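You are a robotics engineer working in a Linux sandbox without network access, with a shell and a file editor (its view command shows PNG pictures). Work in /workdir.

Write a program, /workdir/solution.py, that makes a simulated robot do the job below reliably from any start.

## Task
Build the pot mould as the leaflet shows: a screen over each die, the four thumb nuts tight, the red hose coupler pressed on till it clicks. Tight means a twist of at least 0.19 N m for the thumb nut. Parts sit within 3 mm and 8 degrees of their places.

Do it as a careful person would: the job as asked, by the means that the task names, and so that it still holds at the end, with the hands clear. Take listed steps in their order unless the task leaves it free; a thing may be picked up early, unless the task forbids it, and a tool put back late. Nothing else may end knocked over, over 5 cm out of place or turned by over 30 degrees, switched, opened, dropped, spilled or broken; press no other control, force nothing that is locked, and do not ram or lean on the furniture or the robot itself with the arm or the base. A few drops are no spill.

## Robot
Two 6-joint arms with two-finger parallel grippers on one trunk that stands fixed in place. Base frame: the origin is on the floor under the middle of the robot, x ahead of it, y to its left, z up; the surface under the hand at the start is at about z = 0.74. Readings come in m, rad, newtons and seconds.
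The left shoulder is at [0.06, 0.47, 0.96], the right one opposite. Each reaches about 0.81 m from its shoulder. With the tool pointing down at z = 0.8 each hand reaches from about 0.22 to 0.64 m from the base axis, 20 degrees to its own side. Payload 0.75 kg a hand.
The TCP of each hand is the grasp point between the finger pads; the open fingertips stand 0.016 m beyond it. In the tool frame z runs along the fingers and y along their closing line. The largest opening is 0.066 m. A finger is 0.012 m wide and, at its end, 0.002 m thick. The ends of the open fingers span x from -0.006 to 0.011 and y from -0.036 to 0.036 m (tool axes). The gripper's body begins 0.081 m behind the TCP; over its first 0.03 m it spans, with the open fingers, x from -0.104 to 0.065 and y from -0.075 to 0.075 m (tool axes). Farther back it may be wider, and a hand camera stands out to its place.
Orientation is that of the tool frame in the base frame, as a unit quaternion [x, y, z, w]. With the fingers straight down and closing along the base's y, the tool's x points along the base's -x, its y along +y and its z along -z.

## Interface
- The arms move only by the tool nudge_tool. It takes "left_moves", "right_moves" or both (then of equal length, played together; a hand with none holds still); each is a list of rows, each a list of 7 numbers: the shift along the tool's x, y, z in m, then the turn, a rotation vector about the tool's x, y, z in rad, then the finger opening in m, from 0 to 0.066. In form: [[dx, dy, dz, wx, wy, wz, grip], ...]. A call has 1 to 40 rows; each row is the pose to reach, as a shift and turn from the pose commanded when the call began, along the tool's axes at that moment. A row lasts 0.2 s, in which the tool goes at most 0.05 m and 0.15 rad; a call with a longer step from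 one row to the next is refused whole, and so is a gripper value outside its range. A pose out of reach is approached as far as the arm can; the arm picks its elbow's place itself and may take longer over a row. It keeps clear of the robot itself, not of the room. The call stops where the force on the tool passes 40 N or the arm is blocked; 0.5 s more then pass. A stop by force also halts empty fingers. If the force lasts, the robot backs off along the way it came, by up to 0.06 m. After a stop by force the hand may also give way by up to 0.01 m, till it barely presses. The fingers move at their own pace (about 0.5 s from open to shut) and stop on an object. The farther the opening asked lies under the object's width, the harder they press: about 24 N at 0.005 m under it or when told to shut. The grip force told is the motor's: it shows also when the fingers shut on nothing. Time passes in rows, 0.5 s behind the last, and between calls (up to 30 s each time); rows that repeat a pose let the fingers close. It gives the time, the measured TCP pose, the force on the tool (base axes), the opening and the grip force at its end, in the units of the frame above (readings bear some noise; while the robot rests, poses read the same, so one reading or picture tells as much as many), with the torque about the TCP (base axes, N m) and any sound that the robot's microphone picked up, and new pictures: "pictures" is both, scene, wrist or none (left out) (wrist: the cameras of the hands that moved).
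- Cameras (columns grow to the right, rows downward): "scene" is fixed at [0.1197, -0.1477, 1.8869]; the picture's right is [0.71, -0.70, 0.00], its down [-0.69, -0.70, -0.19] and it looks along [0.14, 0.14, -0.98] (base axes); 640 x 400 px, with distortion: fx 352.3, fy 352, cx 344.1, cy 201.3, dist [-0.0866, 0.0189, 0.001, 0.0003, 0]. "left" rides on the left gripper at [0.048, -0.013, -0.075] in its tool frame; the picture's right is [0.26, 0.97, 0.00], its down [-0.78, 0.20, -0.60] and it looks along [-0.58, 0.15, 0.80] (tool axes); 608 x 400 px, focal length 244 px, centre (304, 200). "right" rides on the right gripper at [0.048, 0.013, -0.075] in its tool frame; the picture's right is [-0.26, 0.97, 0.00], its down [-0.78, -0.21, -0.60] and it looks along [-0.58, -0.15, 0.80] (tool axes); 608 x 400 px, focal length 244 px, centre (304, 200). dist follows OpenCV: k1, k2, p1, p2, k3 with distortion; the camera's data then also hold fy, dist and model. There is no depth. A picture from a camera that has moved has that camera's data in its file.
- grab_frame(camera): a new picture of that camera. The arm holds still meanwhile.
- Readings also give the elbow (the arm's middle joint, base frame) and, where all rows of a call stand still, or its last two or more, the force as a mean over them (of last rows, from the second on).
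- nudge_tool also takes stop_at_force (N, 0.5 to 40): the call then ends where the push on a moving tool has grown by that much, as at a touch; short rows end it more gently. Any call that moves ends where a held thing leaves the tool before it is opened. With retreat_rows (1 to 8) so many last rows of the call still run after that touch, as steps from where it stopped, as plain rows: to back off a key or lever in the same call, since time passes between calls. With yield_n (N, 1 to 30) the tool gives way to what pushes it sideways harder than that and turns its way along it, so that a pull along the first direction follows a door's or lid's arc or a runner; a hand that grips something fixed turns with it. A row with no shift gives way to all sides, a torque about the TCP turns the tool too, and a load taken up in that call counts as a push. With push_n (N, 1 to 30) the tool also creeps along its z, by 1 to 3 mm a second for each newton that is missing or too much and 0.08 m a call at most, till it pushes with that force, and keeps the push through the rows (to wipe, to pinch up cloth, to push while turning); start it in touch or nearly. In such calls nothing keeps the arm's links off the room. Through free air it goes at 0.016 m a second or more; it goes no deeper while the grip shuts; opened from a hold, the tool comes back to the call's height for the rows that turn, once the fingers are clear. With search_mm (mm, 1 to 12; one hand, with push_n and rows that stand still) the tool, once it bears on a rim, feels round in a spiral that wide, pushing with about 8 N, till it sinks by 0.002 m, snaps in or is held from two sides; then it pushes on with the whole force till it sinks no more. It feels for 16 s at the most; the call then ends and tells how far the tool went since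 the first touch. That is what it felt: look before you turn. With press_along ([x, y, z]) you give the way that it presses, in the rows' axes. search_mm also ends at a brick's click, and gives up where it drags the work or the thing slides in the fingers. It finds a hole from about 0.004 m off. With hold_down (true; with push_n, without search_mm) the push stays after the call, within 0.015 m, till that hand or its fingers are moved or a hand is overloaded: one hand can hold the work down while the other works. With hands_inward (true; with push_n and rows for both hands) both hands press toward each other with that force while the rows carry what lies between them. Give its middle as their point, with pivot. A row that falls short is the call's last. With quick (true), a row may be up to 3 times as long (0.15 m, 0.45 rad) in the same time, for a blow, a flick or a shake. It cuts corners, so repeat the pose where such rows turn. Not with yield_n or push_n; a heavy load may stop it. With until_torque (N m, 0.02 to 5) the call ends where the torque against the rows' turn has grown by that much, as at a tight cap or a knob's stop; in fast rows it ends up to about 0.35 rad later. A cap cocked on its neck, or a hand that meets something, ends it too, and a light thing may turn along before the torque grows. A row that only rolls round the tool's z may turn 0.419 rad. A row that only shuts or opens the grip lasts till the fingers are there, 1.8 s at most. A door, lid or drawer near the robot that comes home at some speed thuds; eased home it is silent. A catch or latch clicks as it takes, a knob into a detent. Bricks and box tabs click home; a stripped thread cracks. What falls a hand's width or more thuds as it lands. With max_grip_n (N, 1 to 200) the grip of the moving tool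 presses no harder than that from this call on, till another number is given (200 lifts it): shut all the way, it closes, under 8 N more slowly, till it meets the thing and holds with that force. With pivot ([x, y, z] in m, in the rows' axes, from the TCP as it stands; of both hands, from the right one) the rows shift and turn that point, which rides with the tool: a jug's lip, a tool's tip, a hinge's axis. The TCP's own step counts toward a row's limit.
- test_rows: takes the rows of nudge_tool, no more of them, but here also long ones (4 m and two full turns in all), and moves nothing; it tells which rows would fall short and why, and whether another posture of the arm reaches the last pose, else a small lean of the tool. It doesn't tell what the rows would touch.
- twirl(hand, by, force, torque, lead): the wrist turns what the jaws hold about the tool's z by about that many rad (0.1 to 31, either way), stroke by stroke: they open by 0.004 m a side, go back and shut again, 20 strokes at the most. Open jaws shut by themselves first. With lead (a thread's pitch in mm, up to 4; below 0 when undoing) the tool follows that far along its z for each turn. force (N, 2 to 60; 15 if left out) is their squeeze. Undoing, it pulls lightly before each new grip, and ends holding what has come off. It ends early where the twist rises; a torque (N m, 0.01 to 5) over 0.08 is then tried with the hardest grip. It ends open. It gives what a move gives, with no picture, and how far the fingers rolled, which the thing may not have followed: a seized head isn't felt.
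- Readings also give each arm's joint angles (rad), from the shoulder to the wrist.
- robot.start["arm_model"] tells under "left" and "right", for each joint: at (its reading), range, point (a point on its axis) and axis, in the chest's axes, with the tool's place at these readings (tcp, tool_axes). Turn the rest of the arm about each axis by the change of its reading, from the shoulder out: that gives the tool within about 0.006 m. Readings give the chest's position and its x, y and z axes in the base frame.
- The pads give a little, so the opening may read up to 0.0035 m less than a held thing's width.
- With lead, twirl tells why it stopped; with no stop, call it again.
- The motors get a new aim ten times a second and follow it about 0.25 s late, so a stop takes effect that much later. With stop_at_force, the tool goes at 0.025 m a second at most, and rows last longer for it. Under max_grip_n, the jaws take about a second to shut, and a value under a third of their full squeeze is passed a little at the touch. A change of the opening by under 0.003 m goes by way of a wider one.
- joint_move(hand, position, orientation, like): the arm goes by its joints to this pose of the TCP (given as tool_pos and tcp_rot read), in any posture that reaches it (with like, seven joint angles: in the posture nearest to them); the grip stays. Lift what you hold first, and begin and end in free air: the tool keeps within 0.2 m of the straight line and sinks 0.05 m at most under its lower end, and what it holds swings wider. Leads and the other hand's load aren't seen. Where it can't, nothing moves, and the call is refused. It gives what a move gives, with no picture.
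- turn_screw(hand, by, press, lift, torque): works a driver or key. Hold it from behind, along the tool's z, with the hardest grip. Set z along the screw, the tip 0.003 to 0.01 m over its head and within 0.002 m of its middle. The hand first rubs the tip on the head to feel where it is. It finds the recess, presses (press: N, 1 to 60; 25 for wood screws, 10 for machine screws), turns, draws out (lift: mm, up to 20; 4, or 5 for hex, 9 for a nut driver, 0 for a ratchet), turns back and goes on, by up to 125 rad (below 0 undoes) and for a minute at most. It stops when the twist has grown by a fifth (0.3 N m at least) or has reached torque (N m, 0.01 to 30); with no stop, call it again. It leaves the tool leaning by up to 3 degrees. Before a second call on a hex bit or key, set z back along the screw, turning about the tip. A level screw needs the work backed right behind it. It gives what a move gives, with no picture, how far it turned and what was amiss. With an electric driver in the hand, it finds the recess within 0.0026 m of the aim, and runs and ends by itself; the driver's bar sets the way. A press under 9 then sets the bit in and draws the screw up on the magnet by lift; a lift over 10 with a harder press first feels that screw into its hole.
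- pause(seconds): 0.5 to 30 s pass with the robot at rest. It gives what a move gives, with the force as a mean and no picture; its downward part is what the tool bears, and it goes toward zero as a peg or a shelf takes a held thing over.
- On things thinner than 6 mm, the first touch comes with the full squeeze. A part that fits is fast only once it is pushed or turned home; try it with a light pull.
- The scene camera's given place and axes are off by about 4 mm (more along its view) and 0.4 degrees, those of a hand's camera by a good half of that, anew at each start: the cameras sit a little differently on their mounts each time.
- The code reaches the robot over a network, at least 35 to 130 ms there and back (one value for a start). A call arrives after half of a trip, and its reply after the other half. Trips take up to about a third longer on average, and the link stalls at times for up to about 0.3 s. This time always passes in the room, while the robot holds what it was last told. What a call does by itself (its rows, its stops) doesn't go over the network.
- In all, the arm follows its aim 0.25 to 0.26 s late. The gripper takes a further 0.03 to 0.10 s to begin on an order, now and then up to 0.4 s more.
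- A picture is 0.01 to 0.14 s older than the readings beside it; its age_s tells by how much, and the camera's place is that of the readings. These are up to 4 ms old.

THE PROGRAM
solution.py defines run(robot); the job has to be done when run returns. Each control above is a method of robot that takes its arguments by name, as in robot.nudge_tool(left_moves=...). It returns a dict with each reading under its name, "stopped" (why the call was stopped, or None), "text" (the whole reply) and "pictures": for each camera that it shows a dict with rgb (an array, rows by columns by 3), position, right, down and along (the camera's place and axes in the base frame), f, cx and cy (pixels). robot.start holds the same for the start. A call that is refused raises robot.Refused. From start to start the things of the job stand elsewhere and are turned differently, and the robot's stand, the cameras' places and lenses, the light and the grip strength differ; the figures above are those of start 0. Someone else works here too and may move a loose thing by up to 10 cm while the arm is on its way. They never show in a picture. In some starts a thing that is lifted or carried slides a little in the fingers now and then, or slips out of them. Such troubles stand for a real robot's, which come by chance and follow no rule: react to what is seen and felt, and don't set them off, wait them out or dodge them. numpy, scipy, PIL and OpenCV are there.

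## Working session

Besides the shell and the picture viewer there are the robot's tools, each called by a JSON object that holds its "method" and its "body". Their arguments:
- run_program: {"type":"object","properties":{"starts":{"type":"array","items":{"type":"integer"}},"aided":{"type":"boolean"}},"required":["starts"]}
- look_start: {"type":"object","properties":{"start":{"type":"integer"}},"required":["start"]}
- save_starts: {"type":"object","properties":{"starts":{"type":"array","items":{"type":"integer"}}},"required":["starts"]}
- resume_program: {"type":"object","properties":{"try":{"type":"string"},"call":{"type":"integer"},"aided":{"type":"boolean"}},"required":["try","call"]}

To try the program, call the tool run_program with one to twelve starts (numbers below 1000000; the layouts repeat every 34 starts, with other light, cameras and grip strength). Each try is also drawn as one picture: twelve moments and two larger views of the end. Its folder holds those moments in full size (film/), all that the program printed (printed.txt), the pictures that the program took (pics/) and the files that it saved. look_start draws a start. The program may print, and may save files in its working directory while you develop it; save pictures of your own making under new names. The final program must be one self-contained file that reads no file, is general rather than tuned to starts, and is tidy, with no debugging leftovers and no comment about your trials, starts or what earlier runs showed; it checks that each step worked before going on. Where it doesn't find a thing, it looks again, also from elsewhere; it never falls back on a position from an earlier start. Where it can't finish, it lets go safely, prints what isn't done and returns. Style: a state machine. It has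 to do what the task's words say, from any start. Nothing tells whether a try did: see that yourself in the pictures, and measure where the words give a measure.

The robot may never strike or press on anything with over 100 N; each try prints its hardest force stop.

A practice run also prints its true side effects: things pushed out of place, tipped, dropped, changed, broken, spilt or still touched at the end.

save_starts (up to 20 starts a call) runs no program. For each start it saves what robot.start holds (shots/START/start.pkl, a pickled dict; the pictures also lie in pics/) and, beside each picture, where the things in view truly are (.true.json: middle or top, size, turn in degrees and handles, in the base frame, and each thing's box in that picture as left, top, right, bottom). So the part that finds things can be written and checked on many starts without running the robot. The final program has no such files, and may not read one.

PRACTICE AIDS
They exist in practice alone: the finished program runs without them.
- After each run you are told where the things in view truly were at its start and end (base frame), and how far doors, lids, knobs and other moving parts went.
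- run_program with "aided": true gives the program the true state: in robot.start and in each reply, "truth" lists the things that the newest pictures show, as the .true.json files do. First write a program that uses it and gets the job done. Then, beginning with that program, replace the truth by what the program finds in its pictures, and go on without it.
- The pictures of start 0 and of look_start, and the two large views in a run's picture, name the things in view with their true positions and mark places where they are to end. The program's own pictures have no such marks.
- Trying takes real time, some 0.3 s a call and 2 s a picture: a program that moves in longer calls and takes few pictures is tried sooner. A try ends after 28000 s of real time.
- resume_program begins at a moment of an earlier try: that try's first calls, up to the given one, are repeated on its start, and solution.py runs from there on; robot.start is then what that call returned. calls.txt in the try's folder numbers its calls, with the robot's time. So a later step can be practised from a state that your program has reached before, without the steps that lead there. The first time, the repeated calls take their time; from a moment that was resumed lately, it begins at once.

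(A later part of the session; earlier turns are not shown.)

View /workdir/tmp/a.png

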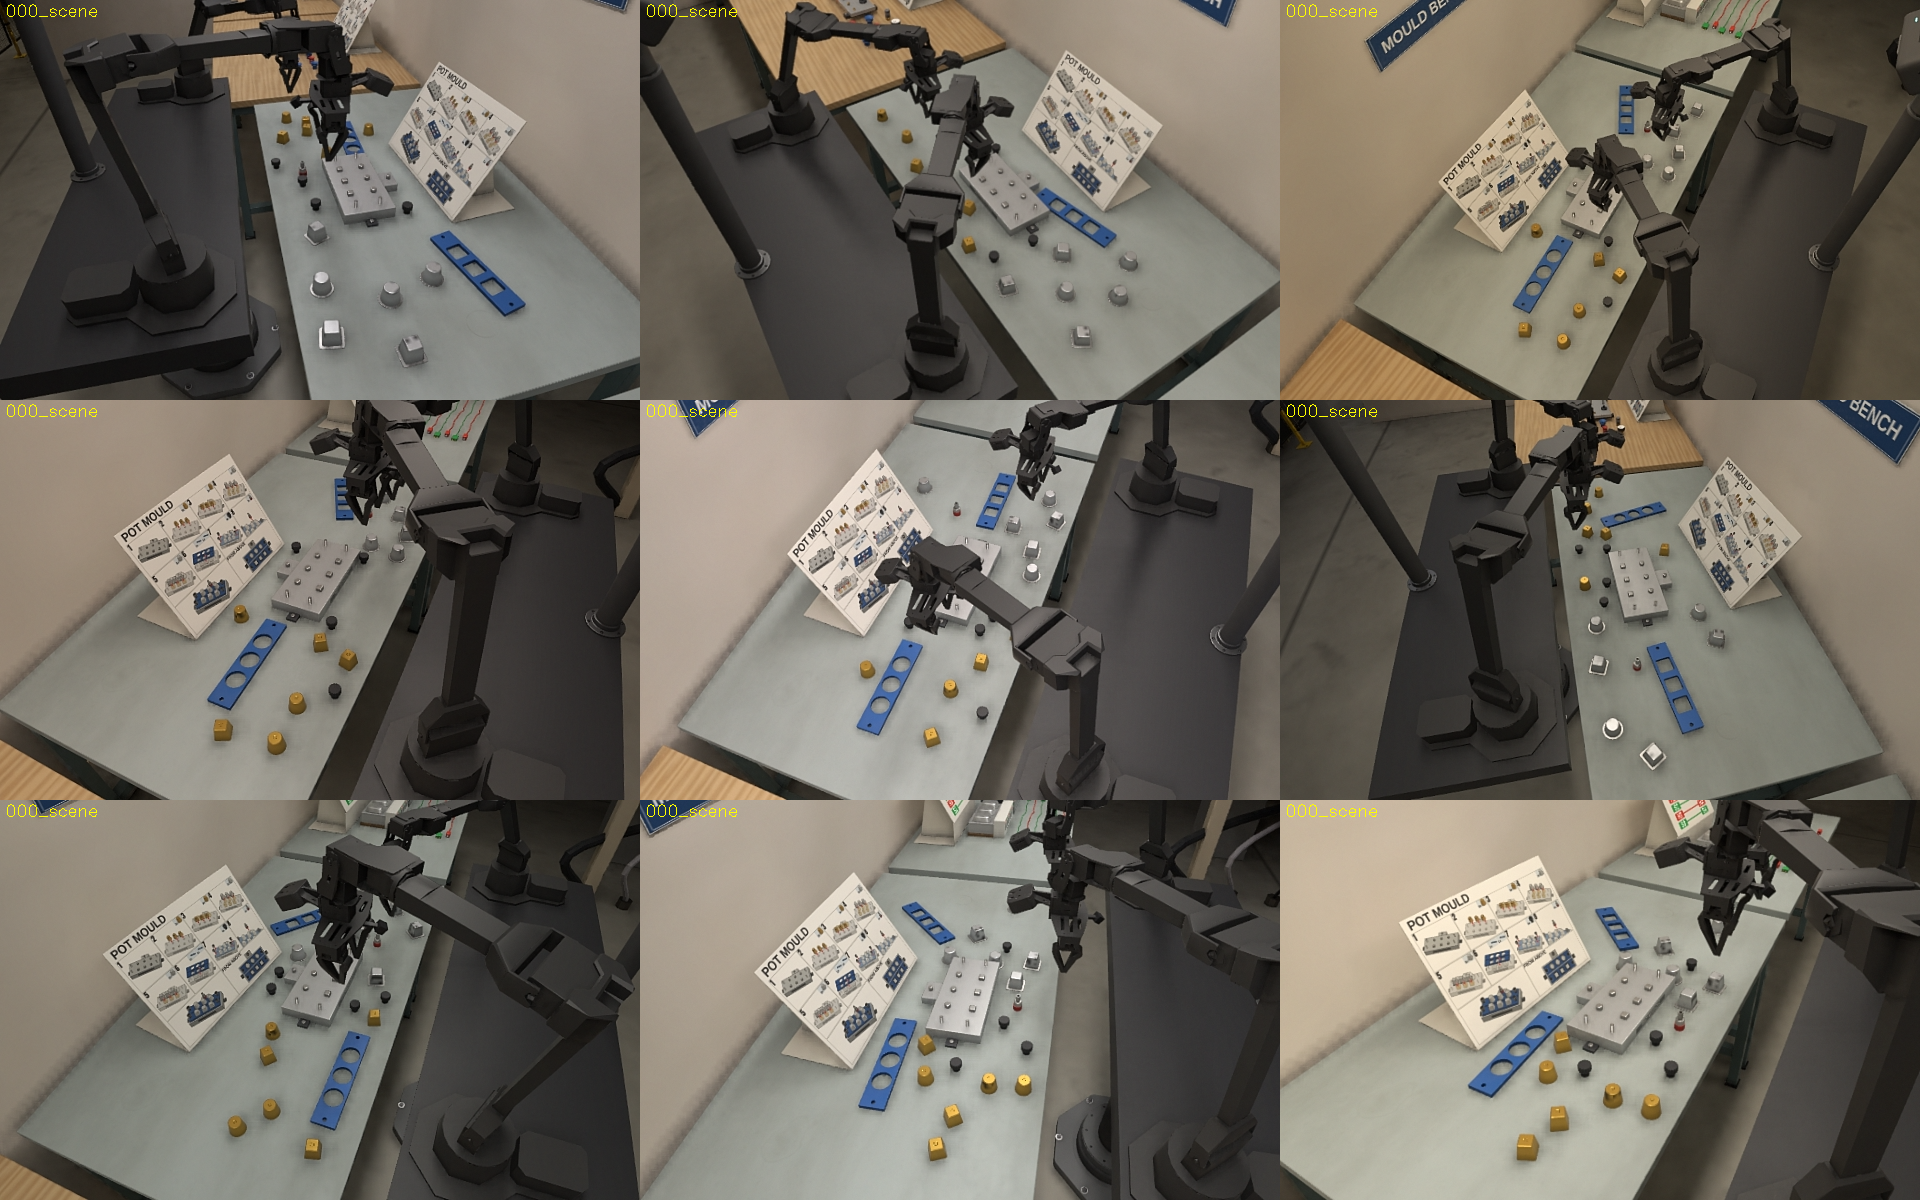

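```bash
cd /workdir && sed -n 1,420p src/90_job.py
```

```text
# ---------------------------------------------------------------------------------------------
# The job
# ---------------------------------------------------------------------------------------------

THREAD = 1.25 * MM / (2 * np.pi)    # how far a nut sinks per rad
TIGHT = 0.21                        # twist above that of a running nut, in N m
SNUG = 0.8 * MM                     # a nut waits this far above the bar, which it would otherwise tip
NUT_HEAD = 19.5 * MM                # how far above its foot a nut is gripped
NUT_OPENING = 40 * MM
MOST_TRIES = 24                     # for one slot


class State(Enum):
    SURVEY = auto()
    CHOOSE = auto()
    SEARCH = auto()
    RECHECK = auto()
    MAKE_ROOM = auto()
    LOCATE = auto()
    GRASP = auto()
    CARRY = auto()
    ALIGN = auto()
    INSERT = auto()
    THREAD = auto()
    SCREW = auto()
    TIGHTEN = auto()
    PRESS = auto()
    RELEASE = auto()
    VERIFY = auto()
    RECOVER = auto()
    PUT_BACK = auto()
    GIVE_UP = auto()
    FINISH = auto()
    DONE = auto()


class Job:
    """The state machine. Each state is the method of the same name, which returns the next state."""

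    def __init__(self, robot):
        self.robot = robot
        self.world = World(robot)
        self.steps = leaflet_steps()
        self.state = State.SURVEY
        self.arm = self.world.arms[0]
        self.slot = self.steps[0][0]    # the slot that is due
        self.plan = Plan()
        self.origin = None              # the tool's pose when it took the part
        self.yaw = 0.0                  # of the hand when it sets the part down
        self.sought = []                # families that were looked for in vain
        self.running_twists = []

    def run(self):
        while self.state is not State.DONE:
            log(self.state.name)
            checkpoint(self)
            try:
                self.state = getattr(self, self.state.name.lower())()
            except (Trouble, self.robot.Refused, np.linalg.LinAlgError) as trouble:
                print(f"{self.state.name.lower()}, {self.slot.kind.name}: {trouble}")
                log("TROUBLE", trouble)
                self.slot.tries += 1
                after = State.RECOVER if self.slot.tries <= MOST_TRIES else State.GIVE_UP
                self.state = {State.GIVE_UP: State.FINISH, State.FINISH: State.DONE}.get(self.state, after)
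        left = [slot.kind.name for slot in self.open_slots()]
        print("Not done: " + ", ".join(left) if left else "The mould is built.")

    def open_slots(self):
        return [slot for step in self.steps for slot in step if not slot.filled or slot.fastenings]

    # Moves in free air

    def rise(self):
        """Lift the hand to cruising height, at first straight up."""
        arm = self.arm
        goal = Planner(self.world).aloft(arm, arm.tool)
        climb = goal[2, 3] - arm.tool[2, 3]
        if climb > 6 * MM:
            arm.go(*[shifted(arm.tool, z=share * min(climb, 0.04)) for share in (0.3, 0.6, 1)], goal, pace=0.4)

    def travel(self, tool):
        """Bring the hand over a pose, at cruising height or higher."""
        arm, planner = self.arm, Planner(self.world)
        self.rise()
        stale = arm.parked or arm.drift > 1
        arm.trim, arm.parked = np.zeros(6), False
        if stale:
            arm.sync()
        arm.go(*planner.route(arm, planner.aloft(arm, tool)), pace=0.7 if arm.held else 1.0)

    def park(self):
        arm = self.arm
        if not arm.parked:
            self.travel(arm.forward(np.array([arm.sign, -0.45, 1.9, 0, 1.6, 0])))
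            arm.parked = True

    def use(self, arm):
        """Work with this arm, once the other one is out of the way."""
        if arm is not self.arm:
            self.park()
            self.arm = arm

    def hover(self, arm, tool, opening):
        """Bring an empty hand over a pose."""
        self.use(arm)
        self.rise()
        arm.grip = opening
        self.travel(tool)

    def overlook(self, place, turn=0, tilt=-15, height=0.14, arm=None):
        """Bring a hand's camera over a place, and give that arm."""
        arm = arm or min(self.world.arms, key=lambda arm: norm(arm.shoulder - place) + 0.1 * arm.parked)
        yaw = arm.heading(place) + turn * DEG
        self.hover(arm, hand_pose(np.r_[place[:2], TABLE + height] - 0.04 * rot_z(yaw)[:, 0], yaw, tilt * DEG), WIDE)
        return arm

    def viewpoints(self, families):
        """Yield cameras: where parts of these families were lost, where they may be, then all over the table."""
        world = self.world
        for family in families:
            for turn in (0, 50, -50) if family in world.traces else ():
                yield self.overlook(world.traces[family], turn)
            self.park()
            for sighting in world.sightings(world.scene, world.scene.picture(), family, family in world.traces)[:3]:
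                for turn, tilt in ((0, -15), (50, 10)):
                    yield self.overlook(sighting.frame[:3, 3], turn, tilt, 0.11)
        for sign, (x, y) in product((1, -1), ((0.35, 0.5), (0.6, 0.45), (0.62, 0.12), (0.42, 0.28), (0.3, 0.1))):
            yield self.overlook(np.array([x, sign * y, TABLE]))

    # The held part

    def above(self, height, yaw=None):
        """The tool's pose that holds the part this far above its seat."""
        part, seat = self.arm.held, shifted(self.world.seat(self.plan.slot), z=height)
        turn = (self.yaw if yaw is None else yaw) - hand_angles(seat @ inverse(part.frame))[0]
        if part.kind.folds:
            turn -= wrap(turn, 2 * np.pi / part.kind.folds)
        return seat @ pose(rot=rot_z(turn)) @ inverse(part.frame)

    def offset(self):
        """Where the held part's foot is from its seat."""
        return (self.arm.tool @ self.arm.held.frame - self.world.seat(self.plan.slot))[:3, 3]

    def sees_held(self):
        """Look how the part sits in the hand. True if it is found there."""
        arm = self.arm
        seen = arm.opening > 5 * MM and self.world.look(arm, arm.held)
        if seen:
            arm.hold = arm.opening
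        return seen

    def slipped(self):
        """Have the fingers shut on nothing or, down among the things, on something else than the part?"""
        arm = self.arm
        low = apply(arm.tool, PINCH)[2] < CRUISE - 15 * MM
        return arm.opening < 5 * MM or low and abs(arm.opening - arm.hold) > 5 * MM and not self.sees_held()

    def watch_held(self):
        if not self.sees_held() and (self.slipped() or not self.plan.slot.spare):
            raise Trouble("it has slipped in the fingers or out of them")

    def wiggle(self, height, radius, press):
        """Press the part down lightly while leading it round a small circle."""
        tool, axis = self.above(height), self.world.seat(self.plan.slot)[:3, 3]
        sway = min(0.7 * radius / self.arm.held.kind.radius, 3 * DEG)
        circle = [pose(radius * rot_z(a)[:, 0]) @ turned(tool, axis, rot_z(sway * np.sin(3 * a)))
                  for a in np.linspace(0, 2.5 * np.pi, 16 if radius else 0)]
        self.arm.go(*circle, tool, pace=0.1, press=press)
        log("  wiggle", radius, self.offset() * 1e3, st(self.arm))

    def let_go(self, frame):
        """Open the fingers a little; the part is believed to come to rest at about `frame`."""
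        arm, part = self.arm, self.arm.held
        arm.held, arm.load = None, 0.0
        self.expect(part, frame, 1)
        arm.set_grip(release_opening(part.kind, arm.opening))

    def expect(self, part, frame, doubt):
        spread = doubt * np.repeat([1.5 * MM, 2.5 * DEG], 3)
        self.world.put(part, frame, freedom(part.kind, frame, frame[:3, 3], spread))

    def sits_right(self, part, slot):
        """Did the last picture show the part in the slot? A nut may still be high on its stud."""
        seen = inverse(self.world.seat(slot)) @ part.frame
        turn = wrap(yaw_of(seen), 2 * np.pi / part.kind.folds) if part.kind.folds else 0
        away = norm(seen[:2 if part.kind is NUT else 3, 3])
        log("  sits", part.kind.name, fmt(seen), "%.2f/%.2f" % (part.quality, part.share), truth(part.place, .01))
        clear = part.quality > least_merit(part.kind.family) + 0.05
        return clear and away < 3 * MM and max(abs(turn), lean_of(seen)) < 7 * DEG

    # A nut on its stud

    def reach_nut(self):
        """Bring the hand that can turn the nut best to it. Gives the tilt and the yaws of a stroke."""
        planner, head = Planner(self.world, self.plan.thing), self.nut_head()
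        options = [(arm, tilt * DEG, planner.stroke(arm, head - self.nut_height() * UP, tilt * DEG, NUT_OPENING))
                   for arm in self.world.arms for tilt in (18, 26, 34, 42)]
        arm, tilt, yaws = max(options, key=lambda way: min(len(way[2]), 25) * (1 + 0.25 * (way[0] is self.arm)))
        if len(yaws) < 3:
            raise Trouble("no hand has room to turn it")
        if norm(apply(arm.tool, PINCH) - head) > 15 * MM:
            over = hand_pose(head + 20 * MM * UP, yaws[0], tilt)
            self.hover(arm, over, NUT_OPENING)
            arm.settle(over, 1.5 * MM)
        return tilt, yaws

    def nut_height(self):
        return self.plan.thing.place[2] - self.world.seat(self.plan.slot)[2, 3]

    def nut_head(self):
        return self.world.seat(self.plan.slot)[:3, 3] + (self.nut_height() + NUT_HEAD) * UP

    def watch_nut(self):
        nut = self.plan.thing
        self.world.belief.loosen(nut.block, np.diag([0.2 * MM, 0.2 * MM, 1 * MM, 0, 0, 0]) ** 2)
        self.world.look(self.arm)
        log("  nut", (nut.place - self.world.seat(self.plan.slot)[:3, 3]) * 1e3, "%.2f" % nut.quality, truth(nut.place, .01))
        if nut.quality < 0.25:
            raise Trouble("it is not seen on its stud")

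    def grip_nut(self, tilt, yaws):
        """Swing the open fingers back round the nut and shut them. Gives the poses of the stroke."""
        arm, head = self.arm, self.nut_head()
        back = yaws[:1 + np.argmin(abs(wrap(yaws - hand_angles(arm.tool)[0])))][::-1]
        arm.slide(hand_pose(head, back[0], tilt), 0.5)
        arm.go(*[hand_pose(head, yaw, tilt) for yaw in back])
        if norm(arm.miss(hand_pose(head, yaws[0], tilt))) > 1.5 * MM:
            arm.settle(hand_pose(head, yaws[0], tilt), 1.2 * MM)
        arm.set_grip(0)
        if abs(arm.opening - 2 * NUT.radius) > 5 * MM:
            raise Trouble("the fingers did not close on it")
        room = max(self.nut_height(), 0)
        return [hand_pose(head - min(THREAD * (yaws[0] - yaw), room) * UP, yaw, tilt) for yaw in yaws[1:]]

    def twist(self):
        """The twist that the hand puts on the nut, beyond that of a running one."""
        return self.arm.moment[2] - np.median(self.running_twists or [0.1])

    # States

    def survey(self):
        """Find the plate, the leaflet and the parts, and calibrate both arms on them."""
        world = self.world
        for self.arm in world.arms:
            self.park()
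        cameras = chain([world.scene], self.viewpoints([]))
        while not world.plate:
            camera = next(cameras, None)
            if camera is None:
                print("The base plate is not to be seen.")
                return State.FINISH
            sighting = find_plate(camera.picture())
            log("plate", sighting.merit)
            if sighting.merit > 0.3:
                world.plate = world.add(sighting)
        world.leaflet = find_leaflet(world.scene.picture(), world.plate.frame)
        world.look(world.scene)
        for arm in world.arms[::-1]:
            mounted = False
            for turn, tilt, height in ((0, 10, 0.17), (-80, 0, 0.13), (0, 30, 0.12), (80, 0, 0.13), (150, -20, 0.13)):
                self.overlook(world.plate.place, turn, tilt, height, arm)
                mounted = mounted or arm.fit_mount()
                world.look(arm)
            log("calibrated", world.turn_doubt(arm) / DEG, arm.errors * 1e3)
            if world.turn_doubt(arm) > 0.3 * DEG:
                raise Trouble(f"the {arm.side} hand's camera does not find the plate")
        world.mark_table()
        return State.CHOOSE

    def plan_for(self, part):
        due = part.kind is self.slot.kind
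        slot = self.slot if due else next((slot for slot in self.open_slots() if slot.kind is part.kind), None)
        plan = Planner(self.world, part).plan(slot, due) if slot else Plan()
        return replace(plan, cost=plan.cost + part.failures)

    def shut_in_later(self, part):
        """Will the part be harder to reach once all that comes before it stands on the mould?"""
        slots = self.open_slots()
        last = max((index for index, slot in enumerate(slots) if slot.kind is part.kind), default=-1)
        if last < 0 or part.place[0] < self.world.plate.place[0]:
            return False
        earlier = slots[:last + (sum(slot.kind is part.kind for slot in slots) > 1)]
        now, later = (cheapest(Planner(self.world, part, filled).own_takings).cost for filled in ([], earlier))
        return later > now + 0.6

    def urgency(self, slot):
        """Within a step, far slots are filled first; then the nuts are tightened in rounds."""
        reach = min(norm(self.world.seat(slot)[:3, 3] - arm.shoulder) for arm in self.world.arms)
        return not slot.filled, slot.fastenings, reach

    def choose(self):
        """Pick the slot that is due, and the part that gets there best."""
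        world, slots = self.world, self.open_slots()
        if not slots:
            return State.FINISH
        self.slot = slot = max((slot for slot in slots if slot.kind is slots[0].kind), key=self.urgency)
        slot.tries += 1
        if slot.tries > MOST_TRIES:
            return State.GIVE_UP
        for part in world.things:
            if part.slot is slot:
                self.plan = Plan(thing=part, slot=slot)
                return State.TIGHTEN if slot.filled else State.VERIFY
        parts = [part for part in world.loose() if part.kind is slot.kind]
        if not parts and slot.kind.family in self.sought:
            self.sought.remove(slot.kind.family)
        if set(world.lacking()) - set(self.sought):
            return State.SEARCH
        fallen = [part for part in world.loose()
                  if part.propped or part.toppled and part.kind.family == slot.kind.family and not parts]
        for choice in (fallen, filter(self.shut_in_later, world.loose()), parts):
            self.plan = cheapest(map(self.plan_for, choice))
            if self.plan.arm:
                return State.LOCATE
        return State.RECHECK

    def search(self):
        """Look for the parts that are missing. One may have fallen right into a slot."""
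        world = self.world
        families = [family for family in world.lacking() if family not in self.sought]
        for camera in self.viewpoints(families):
            world.look(camera, anywhere=True)
            if set(families) - set(world.lacking()):
                part = world.things[-1]
                part.slot = next((slot for slot in self.open_slots()
                                  if slot.kind is part.kind and self.sits_right(part, slot)), None)
                return State.CHOOSE
        self.sought += families
        self.slot.tries += MOST_TRIES // 4
        raise Trouble(f"a {families[0]} is not to be seen")

    def recheck(self):
        """No known part will do for the slot: look closely at the most doubtful one of its family."""
        world, kind = self.world, self.slot.kind
        parts = [part for part in world.loose() if part.kind.family == kind.family]
        if not parts:
            raise Trouble("none is left")
        part = min(parts, key=lambda part: part.sure + part.failures - 10 * (part.kind is kind))
        part.failures += part.sure
        seen = world.look(self.overlook(part.middle, 40 * (part.failures % 3 - 1), 0, 0.11), part)
        if seen and part.kind is kind and not self.plan_for(part).arm:
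            self.plan = Plan(thing=part)
            return State.MAKE_ROOM
        return State.CHOOSE

    def make_room(self):
        """No hand gets at the part: move a neighbour away, or reach in with little room, or look for it anew."""
        world, part = self.world, self.plan.thing
        gaps = {other: other.kind.shape.gaps(apply(inverse(other.frame), [part.middle]))[0] - part.kind.radius
                for other in world.loose() if other is not part}
        for other in sorted((other for other in gaps if gaps[other] < 0.025), key=gaps.get) + [part]:
            planner = Planner(world, other)
            self.plan = planner.freeing() if other is part else planner.clearing(part.middle)
            if self.plan.arm:
                return State.GRASP
        world.forget(part, part.middle)
        raise Trouble("no hand gets at it")

    def locate(self):
        """Look at the part from above, and plan anew with what is seen."""
        plan, part = self.plan, self.plan.thing
        tool = part.frame @ plan.grip.tool
        yaw, tilt = hand_angles(tool)
        self.hover(plan.arm, pose(-0.055 * np.tan(max(tilt, 0)) * rot_z(yaw)[:, 0]) @ tool, WIDE)
        if not self.world.look(self.arm, part):
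            raise Trouble("it is not where it was")
        self.plan = self.plan_for(part)
        if part.kind is plan.slot.kind and self.plan.arm is self.arm:
            return State.GRASP
        part.failures += part.kind is plan.slot.kind
        return State.CHOOSE

    def grasp(self):
        """Come down on the part, with a last look from near by, shut the fingers and lift it."""
        arm, world, part, grip = self.arm, self.world, self.plan.thing, self.plan.grip
        log("  plan", part.kind.name, fmt(part.frame), arm.side, "cost %.1f tilt %.0f" % (self.plan.cost, hand_angles(part.frame @ grip.tool)[1] / DEG), apply(grip.tool, PINCH) * 1e3, "to", fmt(self.plan.slot.frame), arm.solve(part.frame @ grip.tool))
        before, tool = part.frame, part.frame @ grip.tool
        top = apply(part.frame, part.kind.shape.corners)[:, 2].max() - apply(tool, PINCH)[2]
        way_in = (UP - tool[2, 1] * tool[:3, 1]) / (1 - tool[2, 1] ** 2)
        self.hover(arm, shifted(tool, *(top + 20 * MM) * way_in), grip.opening)
        arm.settle(shifted(tool, *(top + 20 * MM) * way_in), 2 * MM)
        if not world.look(arm, part) or part.kind is not self.plan.slot.kind or (
                abs(between(before, part.frame)) > np.repeat([8 * MM, 8 * DEG], 3)).any():
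            raise Trouble("it is not as it seemed from above")
        tool = part.frame @ grip.tool
        world.misgrasps.append(tool)
        arm.settle(shifted(tool, *(top + 9 * MM) * way_in), 1.2 * MM)
        arm.slide(tool, 0.15)
        if norm(arm.miss(tool)) > 1.2 * MM and arm.miss(tool)[2] < 8 * MM:
            arm.learn(0.5)
            arm.settle(tool, 1 * MM, tries=3)
        if arm.miss(tool)[2] > 5 * MM:
            raise Trouble("the fingers do not get round it")
        arm.set_grip(0)
        log("  shut", arm.miss(tool) * 1e3, st(arm), truth(part.middle))
        if abs(arm.opening - grip.width) > 7 * MM:
            raise Trouble("the fingers did not close on it")
        arm.held, arm.load, arm.hold = part, part.kind.weight, arm.opening
        self.origin = world.misgrasps.pop()
        centred = pose(-arm.miss(tool) @ tool[:3, :3] * (1, 0, 1)) @ inverse(grip.tool)
        world.put(part, centred, held_freedom(part.kind, centred))
        self.rise()
        return State.CARRY

    def carry(self):
        """Bring the part over its slot, or over a free spot if it cannot go there as it is held."""
        self.watch_held()
        arm, part = self.arm, self.arm.held
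        planner, slot = Planner(self.world, part), self.plan.slot
        cost, tool = planner.setting(arm, inverse(part.frame), arm.opening, slot)
        if cost == np.inf or self.plan.setbacks > 1:
            slot = planner.resting_slot(arm)
            if not slot:
                return State.PUT_BACK
            self.plan.slot = slot
            cost, tool = planner.setting(arm, inverse(part.frame), arm.opening, slot)
        tool = self.world.seat(slot) @ tool
        self.yaw, tilt = hand_angles(tool)
        if part.kind is NUT and not slot.spare:
            stroke = planner.stroke(arm, apply(tool, PINCH), tilt, release_opening(NUT, arm.opening))
```

```bash
cd /workdir && sed -n 420,617p src/90_job.py
```

```text
            stroke = planner.stroke(arm, apply(tool, PINCH), tilt, release_opening(NUT, arm.opening))
            self.yaw = stroke[len(stroke) // 6] if stroke else self.yaw
        log("  carry cost %.1f yaw %.0f tilt %.0f" % (cost, self.yaw / DEG, tilt / DEG), arm.solve(self.above(0)), st(arm))
        self.travel(self.above(0))
        return State.ALIGN

    def align(self):
        """Come down to just above the slot's mouth, watching the part and the plate together."""
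        arm, slot = self.arm, self.plan.slot
        self.watch_held()
        for height in (slot.entry + 14 * MM, slot.mouth + 7 * MM):
            arm.settle(self.above(height), 1.5 * MM)
            if height < slot.mouth + 10 * MM or slot.entry > slot.mouth:
                self.watch_held()
        arm.settle(self.above(slot.mouth + 3.5 * MM), 0.6 * MM, tries=5)
        log("  over", self.offset() * 1e3, st(arm), truth(self.world.seat(slot)[:3, 3], .01))
        arm.heard = ""
        return State.THREAD if slot.kind is NUT and not slot.spare else State.INSERT

    def insert(self):
        """Feel the part into the slot's mouth and down onto its seat."""
        slot = self.plan.slot
        if not slot.spare:
            for radius in np.array([0, 1.5, 2.5, 4]) * MM:
                self.wiggle(slot.mouth - 2 * MM, radius, 2.5)
                if self.offset()[2] < slot.mouth - 3 * MM and norm(self.offset()[:2]) < 6 * MM:
                    break
            else:
                raise Trouble("it does not go in")
            if slot.kind is COUPLER:
                return State.PRESS
        for radius in np.array([0, 1.5, 2.5]) * MM:
            self.wiggle(slot.drop, radius, 0 if slot.drop else 1.5 + radius / MM)
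            if self.offset()[2] < 1.3 * slot.drop + 2 * MM or slot.spare:
                return State.RELEASE
        raise Trouble("it does not go down to its seat")

    def thread(self):
        """Start the nut on its stud with the grip that brought it, and try it with a light pull."""
        arm, slot = self.arm, self.plan.slot
        height = slot.mouth - 1.3 * MM
        for radius in (0, 1.5 * MM):
            self.wiggle(height, radius, 3)
        stroke = Planner(self.world, arm.held).stroke(
            arm, apply(arm.tool, PINCH), hand_angles(arm.tool)[1], release_opening(NUT, arm.opening))
        yaws = [self.yaw] + [yaw for yaw in stroke if yaw < self.yaw]
        tools = [self.above(height - THREAD * (self.yaw - yaw), yaw) for yaw in yaws]
        arm.go(*tools, press=3)
        started = self.offset()[2]
        log("  turned", (self.yaw - yaws[-1]) / DEG, self.offset() * 1e3, st(arm))
        arm.go(shifted(tools[-1], z=2 * MM), press=-3)
        log("  pulled", self.offset() * 1e3, st(arm))
        if self.offset()[2] > started + 3 * MM:
            raise Trouble("its thread has not caught")
        arm.go(tools[-1])
        self.let_go(shifted(self.world.seat(slot), z=started))
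        self.plan.thing.slot = slot
        return State.SCREW

    def screw(self):
        """Run the nut down, stroke by stroke, until it is just above the bar."""
        tilt, yaws = self.reach_nut()
        arm, stiff = self.arm, 0
        for _ in range(int(20 * MM / THREAD / (yaws[0] - yaws[-1]))):
            self.watch_nut()
            rest = self.nut_height() - SNUG
            if rest < (1.7 if stiff else 0.25) * MM:
                return State.RELEASE
            if stiff > 2:
                raise Trouble("it has jammed")
            arm.go(*self.grip_nut(tilt, [yaw for yaw in yaws if THREAD * (yaw - yaws[-1]) < rest]))
            stiff = stiff + 1 if self.twist() > TIGHT / 2 else 0
            self.running_twists.append(arm.moment[2])
            log("  stroke", len(yaws), tilt / DEG, (apply(arm.tool, PINCH) - self.nut_head()) * 1e3, st(arm))
            arm.set_grip(NUT_OPENING)
        raise Trouble("it does not run down")

    def tighten(self):
        """Turn the nut in short steps, until the twist has twice been felt to be high."""
        tilt, yaws = self.reach_nut()
        arm, felt = self.arm, 0
        for _ in range(int(4 * MM / THREAD / (yaws[0] - yaws[-1]))):
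            self.watch_nut()
            tools = self.grip_nut(tilt, yaws)
            for first in range(0, len(tools), 4):
                arm.go(*tools[first:first + 4], pace=0.5)
                felt += self.twist() > TIGHT
                log("  twist %.2f" % self.twist(), arm.miss(tools[0]) * 1e3, st(arm))
                if felt == 2 or self.twist() > TIGHT / 2 and norm(arm.miss(tools[0])[:2]) > 3 * MM:
                    break
            arm.set_grip(NUT_OPENING)
            if felt == 2:
                self.slot.fastenings -= 1
                return State.RELEASE
        raise Trouble("it does not get tight")

    def press(self):
        """Press the coupler down, harder and harder, until it clicks."""
        for force in range(5, 33, 3):
            self.wiggle(max(self.offset()[2] - 1 * MM, 0), 0, force)
            if "snap" in self.arm.heard or "click" in self.arm.heard:
                self.slot.fastenings = 0
                return State.RELEASE
        raise Trouble("it does not click")

    def release(self):
        """Let go, draw back and look."""
        arm, world, part, slot = self.arm, self.world, self.plan.thing, self.plan.slot
        seat = world.seat(slot)
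        if arm.held:
            if not slot.drop:
                arm.go(self.above(self.offset()[2]), press=arm.load)
            self.let_go(seat)
        if not slot.spare:
            part.slot = slot
        elif lean_of(seat) < 1 * DEG:
            world.put(part, seat, resting_freedom(part.kind, seat, 3 * MM))
        else:
            world.forget(part, part.middle)
        arm.slide(shifted(arm.tool, z=0.035), 0.3)
        for other in world.things:
            if other.slot:
                world.belief.loosen(other.block, np.diag([0.2 * MM] * 3 + [0.3 * DEG] * 3) ** 2)
        world.look(arm)
        return State.CHOOSE if slot.spare else State.VERIFY

    def verify(self):
        """Check that the part sits right, if need be from other sides. If not, it is to be taken anew."""
        world, part, slot = self.world, self.plan.thing, self.plan.slot
        views = [(0, 20), (50, 10), (-50, 10)]
        while not self.sits_right(part, slot):
            if not views:
                part.slot, slot.fastenings = None, FASTENINGS.get(slot.kind, 0)
                if part.quality < Fit.GOOD:
                    world.forget(part, part.place)
                raise Trouble("it does not sit right")
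            self.expect(part, part.frame if part.quality > Fit.GOOD or part.kind is NUT else world.seat(slot), 3)
            world.look(self.overlook(part.place, *views.pop(0), height=0.11))
        if part.kind is NUT and self.nut_height() > 2.8 * MM:
            slot.tries += 1
            return State.SCREW if slot.tries <= MOST_TRIES else State.GIVE_UP
        if part.kind is COUPLER and slot.fastenings:
            part.slot = None
            raise Trouble("it has not clicked")
        slot.filled = True
        return State.CHOOSE

    def recover(self):
        """Get the hand free, and go on with the part or without it."""
        arm, world, part, slot = self.arm, self.world, self.arm.held, self.plan.slot
        self.slot.filled = False
        self.plan.setbacks += 1
        if self.plan.thing:
            self.plan.thing.failures += 1
        arm.wait()
        if part and self.slipped():
            if not slot.spare and norm(self.offset()[:2]) < 10 * MM:
                part.slot = slot
                self.expect(part, shifted(world.seat(slot), z=slot.mouth * (part.kind is NUT)), 3)
                part.quality = 0.0
            else:
                world.forget(part, apply(arm.tool, PINCH))
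            arm.held, arm.load = None, 0.0
        if not arm.held and arm.grip == 0:
            arm.set_grip(arm.opening + 10 * MM)
        self.rise()
        if world.table is None:
            return State.SURVEY
        if not arm.held:
            return State.CHOOSE
        return State.CARRY if self.plan.setbacks < 4 else State.PUT_BACK

    def put_back(self):
        """Lay the held part back where it was taken, to be found anew."""
        arm, part = self.arm, self.arm.held
        self.travel(self.origin)
        arm.slide(self.origin, 0.15)
        self.let_go(arm.tool @ part.frame)
        self.world.forget(part, part.middle)
        return State.CHOOSE

    def give_up(self):
        """Put back what the hand holds, and open it."""
        arm = self.arm
        if arm.held and not self.slipped():
            self.put_back()
        elif arm.grip == 0:
            arm.set_grip(arm.opening + 10 * MM)
        return State.FINISH

    def finish(self):
        self.park()
        return State.DONE


def run(robot):
    robot = _Counted(robot)
    Job(robot).run()
```

```bash
cd /workdir && cat src/50_world.py
```

```text
# ---------------------------------------------------------------------------------------------
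# What is believed about the cameras, the arms and the things
# ---------------------------------------------------------------------------------------------

NEAR = 0.27         # from how far a hand's camera tells the kinds apart for sure
CONVINCING = 0.66   # a fit so good that no freer one is tried


def least_merit(family):
    """How well a part must fit to count as found. Steel stands out little from the table."""
    return 0.43 if family in ("screen", "coupler") else 0.5


class Belief:
    """The joint covariance of everything that is estimated; each owner keeps its own mean."""

    def __init__(self):
        self.covariance = np.zeros((0, 0))

    def add(self, spread):
        block = np.arange(len(spread)) + len(self.covariance)
        self.covariance = np.pad(self.covariance, (0, len(spread)))
        self.loosen(block, np.diag(np.square(spread)))
        return block

    def loosen(self, block, covariance):
        self.covariance[np.ix_(block, block)] += covariance

    def reset(self, block, covariance):
        self.covariance[block] = self.covariance[:, block] = 0
        self.loosen(block, covariance)


class SceneCamera:
    def __init__(self, robot, belief):
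        self.robot = robot
        self.given = Picture(robot.start["pictures"]["scene"]).frame
        self.block = belief.add([4 * MM, 4 * MM, 8 * MM] + [0.35 * DEG] * 3)
        self.errors = np.zeros(6)
        self.held = None

    def camera_frame(self, errors):
        return nudged(self.given, errors)

    def picture(self):
        picture = Picture(self.robot.grab_frame(camera="scene")["pictures"]["scene"])
        picture.frame = self.camera_frame(self.errors)
        return picture


class Thing:
    """A part. Its `frame` is in the base frame, or in the tool's while an arm holds it."""

    def __init__(self, kind, frame, block):
        self.kind, self.frame, self.block = kind, frame, block
        self.sure = False                   # has its kind been checked from near by?
        self.lead = 0.0                     # by how much that kind has fitted better than the other
        self.strayed = False                # may it have fallen?
        self.slot = None
        self.quality = self.share = 0.0     # in the last picture
        self.unseen = 0                     # pictures since it last showed well
        self.failures = 0

    @property
    def place(self):
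        return self.frame[:3, 3]

    @property
    def middle(self):
        return self.kind.middle(self.frame)

    @property
    def propped(self):
        return self.kind.propped(self.frame)

    @property
    def toppled(self):
        return self.kind.toppled(self.frame)


class World:
    """Tracks the things and calibrates arms and cameras on them, with one Kalman filter."""

    def __init__(self, robot):
        self.belief = Belief()
        self.arms = [Arm(robot, side, self.belief) for side in ("left", "right")]
        self.scene = SceneCamera(robot, self.belief)
        self.things = []
        self.plate = self.leaflet = self.rim = self.table = None
        self.traces = {}        # for each family, where a part of it was last lost
        self.misgrasps = []     # the tool's poses at which taking a part has failed

    def add(self, sighting):
        thing = Thing(sighting.kind, sighting.frame, self.belief.add(np.zeros(6)))
        thing.strayed = thing.kind.family in self.traces
        thing.lead = 0.05 * thing.toppled
        self.things.append(thing)
        self.put(thing, sighting.frame, resting_freedom(thing.kind, sighting.frame, 20 * MM))
        return thing

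    def put(self, thing, frame, covariance):
        thing.frame = frame
        self.belief.reset(thing.block, covariance)

    def standing(self):
        return [thing for thing in self.things if all(thing is not arm.held for arm in self.arms)]

    def loose(self):
        return [thing for thing in self.standing() if thing is not self.plate and not thing.slot]

    def seat(self, slot):
        return self.plate.frame @ slot.frame

    def mark_table(self):
        """Take the area that the things span as known to be table."""
        feet = np.vstack([apply(thing.frame, thing.kind.shape.corners)[:, :2] for thing in self.standing()])
        self.rim = cv2.convexHull(np.float32(feet))
        spots = np.insert(WORK_AREA[::5, ::5].reshape(-1, 2), 2, TABLE, axis=1)
        self.table = [spot for spot in spots if self.bears([spot])]

    def bears(self, points):
        return all(cv2.pointPolygonTest(self.rim, (float(x), float(y)), False) > 0 for x, y, _ in points)

    @staticmethod
    def relative(camera, picture, thing):
        return inverse(camera.mount if thing is camera.held else picture.frame) @ thing.frame

    def in_view(self, camera, picture):
        """The things that may show in the picture, with their poses in the camera's frame."""
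        found = {}
        for thing in self.standing():
            relative = self.relative(camera, picture, thing)
            corners = apply(relative, thing.kind.shape.corners)
            pixels = picture.project(corners[corners[:, 2] > 0.01])
            if ((pixels > 0) & (pixels < picture.size)).all(1).any():
                found[thing] = relative
        if camera.held:
            found[camera.held] = self.relative(camera, picture, camera.held)
        return found

    @staticmethod
    def screens(view, thing=None):
        """The shapes in view that may hide the thing, or all of them."""
        def overlaps(other):
            a, b = view[thing][:3, 3], view[other][:3, 3]
            widths = sum(1.3 * np.hypot(t.kind.radius, t.kind.height) / norm(view[t][:3, 3]) for t in (thing, other))
            return norm(a / norm(a) - b / norm(b)) < widths
        return [(other.kind.shape, relative) for other, relative in view.items()
                if other is not thing and (thing is None or overlaps(other))]

    def contours(self, camera, picture):
        view = self.in_view(camera, picture)
        farthest = np.inf if camera is self.scene else 0.5
        found = {}
        for thing, relative in view.items():
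            if norm(relative[:3, 3]) < farthest:
                contour = Contour(picture, thing.kind.shape, relative, self.screens(view, thing))
                if contour.amount > 6:
                    found[thing] = contour
        return found

    def turned_onto_edges(self, camera, picture, reach):
        """Camera poses, turned by up to `reach`, at which the contours lie best on edges."""
        contours = self.contours(camera, picture)
        shifts = np.float32(level_grid(reach * picture.focal[0], 2)[:, :2])
        side = round(len(shifts) ** 0.5)
        found = []
        for roll in level_grid(reach, 1.2 * DEG)[:, 0][:2 * int(np.ceil(reach / (1.2 * DEG))) + 1]:
            frame, total = picture.frame @ pose(rot=rot_z(roll)), np.zeros(len(shifts))
            for thing, contour in contours.items():
                if thing is not camera.held:
                    pixels = np.float32(picture.project(apply(inverse(frame) @ thing.frame, contour.points)))
                    flat = np.float32((pixels - picture.centre) / picture.focal)
                    moved = pixels[:, None] + shifts + flat[:, None] * (flat @ shifts.T)[..., None]
                    total += contour.scores(moved) * contour.amount
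            total = cv2.GaussianBlur(total.reshape(side, side), (0, 0), 1).ravel()
            right, down = shifts[total.argmax()] / picture.focal
            found.append((total.max(), frame @ pose(rot=rot_of((down, -right, 0)))))
        return [frame for _, frame in sorted(found, key=lambda entry: -entry[0])[:3]]

    def camera_rates(self, camera):
        """How the camera's pose changes with each entry of the belief."""
        frame = camera.camera_frame(camera.errors)
        rates = np.zeros((6, len(self.belief.covariance)))
        for index, unit in zip(camera.block, np.eye(len(camera.block))):
            rates[:, index] = between(frame, camera.camera_frame(camera.errors + 1e-5 * unit)) / 1e-5
        return rates

    def turn_doubt(self, camera):
        """How far the camera may be turned from its believed pose, seen from the plate."""
        frame = camera.camera_frame(camera.errors)
        rates = self.camera_rates(camera)[3:]
        rates[:, self.plate.block[3:]] -= frame[:3, :3].T @ self.plate.frame[:3, :3]
        return np.sqrt(np.linalg.eigvalsh(rates @ self.belief.covariance @ rates.T)[-1])

    def update(self, camera, picture):
        """Fit all that is believed to the picture."""
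        for thing in self.things:
            thing.quality = thing.share = 0.0
            thing.unseen += 1
        frame = picture.frame = camera.camera_frame(camera.errors)
        covariance, rates, doubt = self.belief.covariance, self.camera_rates(camera), self.turn_doubt(camera)
        starts = [frame]
        if doubt > 0.6 * DEG and camera is not self.scene:
            starts += self.turned_onto_edges(camera, picture, min(3 * doubt, 10 * DEG))
        gain = covariance @ rates.T @ np.linalg.inv(rates @ covariance @ rates.T)
        fits = [Fit(self, camera, picture, rates, gain @ between(frame, start)) for start in starts]
        max(fits, key=lambda fit: fit.merit).commit()

    def screens_of(self, camera, picture, thing):
        return self.screens({**self.in_view(camera, picture), thing: self.relative(camera, picture, thing)}, thing)

    def seek_held(self, arm, picture):
        """Find the held part in the picture, also if it has slid, swung or twisted in the fingers."""
        thing, tool = arm.held, picture.frame @ inverse(arm.mount)
        shape, covariance = thing.kind.shape, held_freedom(thing.kind, thing.frame)
        frame, quality, _ = fit_alone(picture, shape, tool @ thing.frame, covariance)
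        starts = [tool @ turned(thing.frame, PINCH, rot_y(swing * DEG))
                  for swing in range(-24, 25, 3 if thing.kind.family == "bar" else 8)]
        if thing.kind.folds == 4 and abs(thing.frame[1, :2]).min() > 0.1:
            starts += [tool @ thing.frame @ pose(rot=rot_z(twist * DEG)) for twist in range(-45, 45, 3)]
        offsets = level_grid(10 * MM, 1 * MM)[:, (0, 2, 1)] @ tool[:3, :3].T
        fits = [fit_alone(picture, shape, start, held_freedom(thing.kind, inverse(tool) @ start))
                for start in sweep(picture, shape, starts, offsets, keep=3)]
        frame, best, _ = max(fits + [(frame, quality + 0.08, 1)], key=lambda fit: fit[1])
        moved = between(tool @ thing.frame, frame)
        log("  held", thing.kind.name, "%.2f" % quality, ["%.2f" % f[1] for f in fits], moved * 1e3)
        if best <= Fit.GOOD:
            return False
        if best > quality + 0.08 or norm(moved[:3]) > 1.5 * MM:
            self.put(thing, inverse(tool) @ frame, held_freedom(thing.kind, inverse(tool) @ frame))
        else:
            self.belief.loosen(thing.block, covariance / 16)
        return True

    def gaps(self, points, but=None):
        """How far each point is, at least, from the things that stand about."""
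        gaps = np.full(len(points), 0.03)
        for thing in self.standing():
            near = np.hypot(*(points - thing.middle).T[:2]) < thing.kind.radius + 0.04
            if thing is not but and near.any():
                gaps[near] = np.minimum(gaps[near], thing.kind.shape.gaps(apply(inverse(thing.frame), points[near])))
        return gaps

    def proppings(self, picture, kind, frame, thing):
        """The poses, along the line of sight through `frame`, in which a part comes to touch another thing."""
        if kind.family == "bar":
            return bar_poses(picture, kind, kind.middle(frame))
        middle, rots = kind.middle(frame), np.array(kind.tumbles())
        sight = (middle - picture.frame[:3, 3]) / norm(middle - picture.frame[:3, 3])
        outline = kind.shape.samples[::len(kind.shape.samples) // 90, :3] - kind.height / 2 * UP
        points, middles = outline @ rots.transpose(0, 2, 1), np.tile(middle - 0.08 * sight, (len(rots), 1))
        for _ in range(8):
            placed = points + middles[:, None]
            gaps = self.gaps(placed.reshape(-1, 3), thing).reshape(len(rots), -1).min(1)
            middles += np.outer(np.minimum(gaps, placed[..., 2].min(1) - TABLE), sight)
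        return [pose(middle, rot) @ pose(-kind.height / 2 * UP)
                for middle, rot, gap in zip(middles, rots, gaps) if gap < 15 * MM]

    def likelihood(self, kind, frame, thing):
        """How readily a part is believed to be of this kind and to lie so. A freer fit has to be a better one."""
        others = [other for other in self.things if other.kind is kind and other is not thing]
        count = COUNTS[kind.family] / len(kinds_of(kind.family))
        if sum(other.slot is not None for other in others) >= count:
            return 0.0
        credit = 0.9 if sum(other.sure for other in others) >= count else 1.0
        if not kind.propped(frame):
            return credit * (0.92 if kind.toppled(frame) else 1.0)
        points = apply(frame, kind.shape.samples[::3, :3])
        touches = abs(self.gaps(points, thing).min()) < 6 * MM and points[:, 2].min() > TABLE - 6 * MM
        return credit * (0.85 if touches else 0.6)

    def matches(self, picture, kind, starts, offsets, screens, least_share, thing=None):
        """The sightings that come of fitting a part from the best in each stretch of these poses."""
        stretches = np.array_split(starts, 1 if kind.family == "bar" else min(1 + len(starts) // 12, 5))
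        starts = [frame for stretch in stretches for frame in sweep(picture, kind.shape, stretch, offsets, screens, 2)]
        for frame in with_lookalikes(kind, starts):
            for reaches in [(8, 6, 5, 5, 4, 4)] * int(kind.propped(frame)) + [(4, 3, 3, 2, 2, 1.5)]:
                frame, quality, share = fit_alone(
                    picture, kind.shape, frame, resting_freedom(kind, frame, 8 * MM), screens, reaches)
            yield Sighting(kind, frame, quality * min(share / least_share, 1) * self.likelihood(kind, frame, thing))

    def seek_standing(self, camera, picture, thing):
        """Find a loose part in the picture round its believed pose, and tell round from square.

        One that is hidden from here counts as found if it was seen a moment ago.
        """
        def attempt(kind, starts):
            for fit in self.matches(picture, kind, starts, offsets, screens, 0.3, thing):
                fit.merit -= thing.lead * (kind is not thing.kind)
                fits[kind] = likeliest([fits[kind], fit])
        screens, offsets = self.screens_of(camera, picture, thing), level_grid(15 * MM, 1.25 * MM)
        if Contour(picture, thing.kind.shape, self.relative(camera, picture, thing), screens).share < 0.3:
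            return thing.unseen < 3
        fits = {kind: Sighting(kind, thing.frame, 0.0) for kind in kinds_of(thing.kind.family)}
        for kind in fits:
            yaws = range(-4, 5) if kind.folds == 2 else range(-45, 45, 9) if kind.folds else [0]
            attempt(kind, [turned(thing.frame, thing.middle, rot_z(yaw * DEG)) for yaw in yaws])
            if thing.toppled or thing.propped or thing.strayed and not thing.sure:
                attempt(kind, kind.rests(np.r_[thing.middle[:2], TABLE], toppled=True))
        if (thing.strayed or thing.propped) and likeliest(fits.values()).merit < CONVINCING:
            offsets = level_grid(14 * MM, 2 * MM)
            for kind in fits:
                attempt(kind, self.proppings(picture, kind, thing.frame, thing))
        best = likeliest(fits.values())
        log("  seek", thing.kind.name, ["%s%.0f %.2f" % (f.kind.name[0], lean_of(f.frame) / DEG, f.merit) for f in fits.values()], (best.kind.middle(best.frame) - thing.middle) * 1e3, "PROPPED" * int(best.kind.propped(best.frame)))
        if best.merit < least_merit(best.kind.family):
            return False
        thing.kind, thing.sure = best.kind, norm(thing.place - picture.frame[:3, 3]) < NEAR
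        thing.lead = min(best.merit - min(fit.merit for fit in fits.values()), 0.08)
        self.put(thing, best.frame, resting_freedom(best.kind, best.frame, 8 * MM))
        return True

    def lacking(self):
        """The families of which not all parts are known."""
        return [family for family, count in COUNTS.items()
                if sum(thing.kind.family == family for thing in self.things) < count]

    def forget(self, thing, place):
        """Give up a part that is not where it was believed to be; `place` is where to look first."""
        log("FORGET", thing.kind.name, place)
        self.things.remove(thing)
        self.traces[thing.kind.family] = place

    def review(self, camera, picture):
        """Check the loose parts nearby whose kind is not sure or that did not show. True if any was found."""
        found = False
        for thing in self.loose():
            poor = thing.quality < Fit.GOOD
            near = norm(thing.place - picture.frame[:3, 3]) < NEAR + 0.08 * poor
            if near and thing.share > 0.6 and (poor or not thing.sure):
                if self.seek_standing(camera, picture, thing):
                    found = True
                elif thing.quality < 0.3:
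                    self.forget(thing, thing.middle)
        return found

    @staticmethod
    def unexplained(picture, view, family, anywhere):
        """The picture with the known things marked; if the family may lie `anywhere`, of slabs only the edges."""
        marked = copy(picture)
        marked.blind, marked.known, marked.slabs = picture.blind.copy(), picture.known.copy(), picture.slabs.copy()
        for thing, relative in view.items():
            broad = anywhere and thing.kind.family != family and (thing.kind.radius > 0.1 or family == "bar")
            for solid in thing.kind.shape.solids:
                mask = marked.slabs if broad and (solid.radius > 30 * MM or family == "bar") else marked.known
                picture.cover(mask, apply(relative, solid.corners), rim=1)
            if broad and family == "screen":
                edges = Contour(picture, thing.kind.shape, relative, most=2000).points
                for pixel in picture.project(apply(relative, edges)).round().astype(int):
                    cv2.circle(marked.blind, pixel.tolist(), 3, 1, -1)
        return marked

    def identify(self, picture, family, place, screens, anywhere):
        """The part of the family that best explains the picture near a place on the table."""
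        def attempt(kind, starts, offsets, screens):
            return [replace(fit, merit=fit.merit * colour_merit(picture, kind, fit.frame))
                    for fit in self.matches(picture, kind, starts, offsets, screens, 0.6)]
        pixel = norm(place - picture.frame[:3, 3]) / picture.focal[0]
        near = level_grid(16 * MM, min(3 * pixel, 2 * MM)), screens
        wide = (level_grid(0.1, 4 * MM), []) if family == "bar" else near
        fits = [fit for kind in kinds_of(family)
                for fit in attempt(kind, kind.rests(place, toppled=family in self.traces), *wide)]
        if anywhere and likeliest(fits).merit < CONVINCING:
            fits += [fit for kind in kinds_of(family)
                     for fit in attempt(kind, self.proppings(picture, kind, pose(place), None), *near)]
        return likeliest(fits)

    def sightings(self, camera, picture, family, anywhere):
        """What may be parts of the family, the likeliest first: on the table or, `anywhere`, on other things too."""
        view = self.in_view(camera, picture)
        picture = self.unexplained(picture, view, family, anywhere)
        found = []
        for spot in colour_spots(picture, family)[:5 if family in self.traces else None]:
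            distance = norm(spot - picture.frame[:3, 3])
            if camera is self.scene or distance < 0.5:
                found.append(self.identify(picture, family, spot, self.screens(view),
                                           anywhere and (distance < 0.35 or family == "bar")))
        return sorted((sighting for sighting in found if sighting.merit), key=lambda sighting: -sighting.merit)

    def discover(self, camera, picture, anywhere):
        """Add the missing parts that the picture shows. True if there are any."""
        count = len(self.things)
        for family in self.lacking():
            spacing = 0.05 if family == "bar" else 0.022
            for sighting in self.sightings(camera, picture, family, anywhere and family in self.traces):
                least = 0.36 if camera is self.scene else least_merit(family)
                least += 0.05 * sighting.kind.propped(sighting.frame)
                apart = all(norm(sighting.kind.middle(sighting.frame) - thing.middle) > spacing
                            for thing in self.standing() if family != "bar" or thing.kind.family == "bar")
                log("sighted", sighting.kind.name, fmt(sighting.frame), "%.2f" % sighting.merit) if sighting.merit > 0.25 else None
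                if sighting.merit > least and apart and family in self.lacking():
                    self.add(sighting)
        return len(self.things) > count

    def look(self, camera, thing=None, anywhere=False):
        """Take a picture and learn from it. With a thing: search for it, and tell if it was found."""
        picture = camera.picture()
        found = thing is not None and (self.seek_held(camera, picture) if thing is camera.held
                                       else self.seek_standing(camera, picture, thing))
        if thing in self.loose() and not found:
            self.forget(thing, thing.middle)
        self.update(camera, picture)
        if camera is self.scene or self.turn_doubt(camera) < 0.3 * DEG:
            reviewed = camera is not self.scene and self.review(camera, picture)
            if self.discover(camera, picture, anywhere) or reviewed:
                self.update(camera, picture)
        record(self, camera, picture)
        return found and thing in self.things


class Fit:
    """One attempt to explain a picture by a change of all that the world believes."""

    GOOD = 0.4

    def __init__(self, world, camera, picture, camera_rates, change):
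        self.world, self.camera, self.picture, self.change = world, camera, picture, change
        picture.frame = self.camera_frame()
        self.contours = world.contours(camera, picture)
        self.rates = {}
        for thing in self.contours:
            rates = -adjoint(inverse(thing.frame) @ picture.frame) @ camera_rates * (thing is not camera.held)
            rates[:, thing.block] = np.eye(6)
            self.rates[thing] = rates
        self.used = list(self.contours)
        for reach in (3, 2) if camera is world.scene else (8, 6, 5, 4, 3, 3, 2):
            self.step(reach)
        self.judge()
        self.used = [thing for thing in self.contours if self.qualities[thing] > self.GOOD * self.leniency(thing)]
        for reach in (2, 1.5):
            self.step(reach)
        self.judge()

    def leniency(self, thing):
        return 0.6 if thing is self.world.plate else 1.0

    def camera_frame(self):
        return self.camera.camera_frame(self.camera.errors + self.change[self.camera.block])

    def relatives(self, things):
        eye = inverse(self.camera_frame())
        return [(thing, (inverse(self.camera.mount) if thing is self.camera.held else eye)
                 @ nudged(thing.frame, self.change[thing.block])) for thing in things]

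    def step(self, reach):
        covariance = self.world.belief.covariance
        self.information, pull = np.zeros_like(covariance), np.zeros(len(covariance))
        for thing, relative in self.relatives(self.used):
            matrix, vector = self.contours[thing].equations(relative, reach)
            rates = self.rates[thing]
            bias = 0.15 * MM + 0.15 * norm(relative[:3, 3]) / self.picture.focal[0]
            sight = relative[:3, :3].T @ relative[:3, 3] / thing.kind.radius
            doubt = np.diag([bias] * 3 + [bias / thing.kind.radius] * 3) ** 2
            doubt[:3, :3] += np.outer(sight, sight) * (bias * 0.7) ** 2
            discount = rates.T @ np.linalg.inv(np.eye(6) + matrix @ doubt)
            self.information += discount @ matrix @ rates
            pull += discount @ (vector + matrix @ rates @ self.change)
        self.change = np.linalg.solve(np.eye(len(pull)) + covariance @ self.information, covariance @ pull)

    def judge(self):
        self.qualities = {thing: self.contours[thing].quality(relative)
                          for thing, relative in self.relatives(self.contours)}
        amounts = [contour.amount for contour in self.contours.values()]
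        self.merit = float(np.dot(amounts, list(self.qualities.values())) / (sum(amounts) + 5))

    def commit(self):
        belief = self.world.belief
        trace(None, self.merit)
        for thing, contour in self.contours.items():
            thing.quality, thing.share = self.qualities[thing], contour.share
            if thing.quality > self.GOOD and thing.share > 0.5:
                thing.unseen = 0
        self.picture.frame = self.camera_frame()
        for owner in (*self.world.arms, self.world.scene):
            owner.errors = owner.errors + self.change[owner.block]
        for thing in self.world.things:
            thing.frame = nudged(thing.frame, self.change[thing.block])
        after = np.linalg.solve(np.eye(len(self.change)) + belief.covariance @ self.information, belief.covariance)
        belief.covariance = (after + after.T) / 2
```

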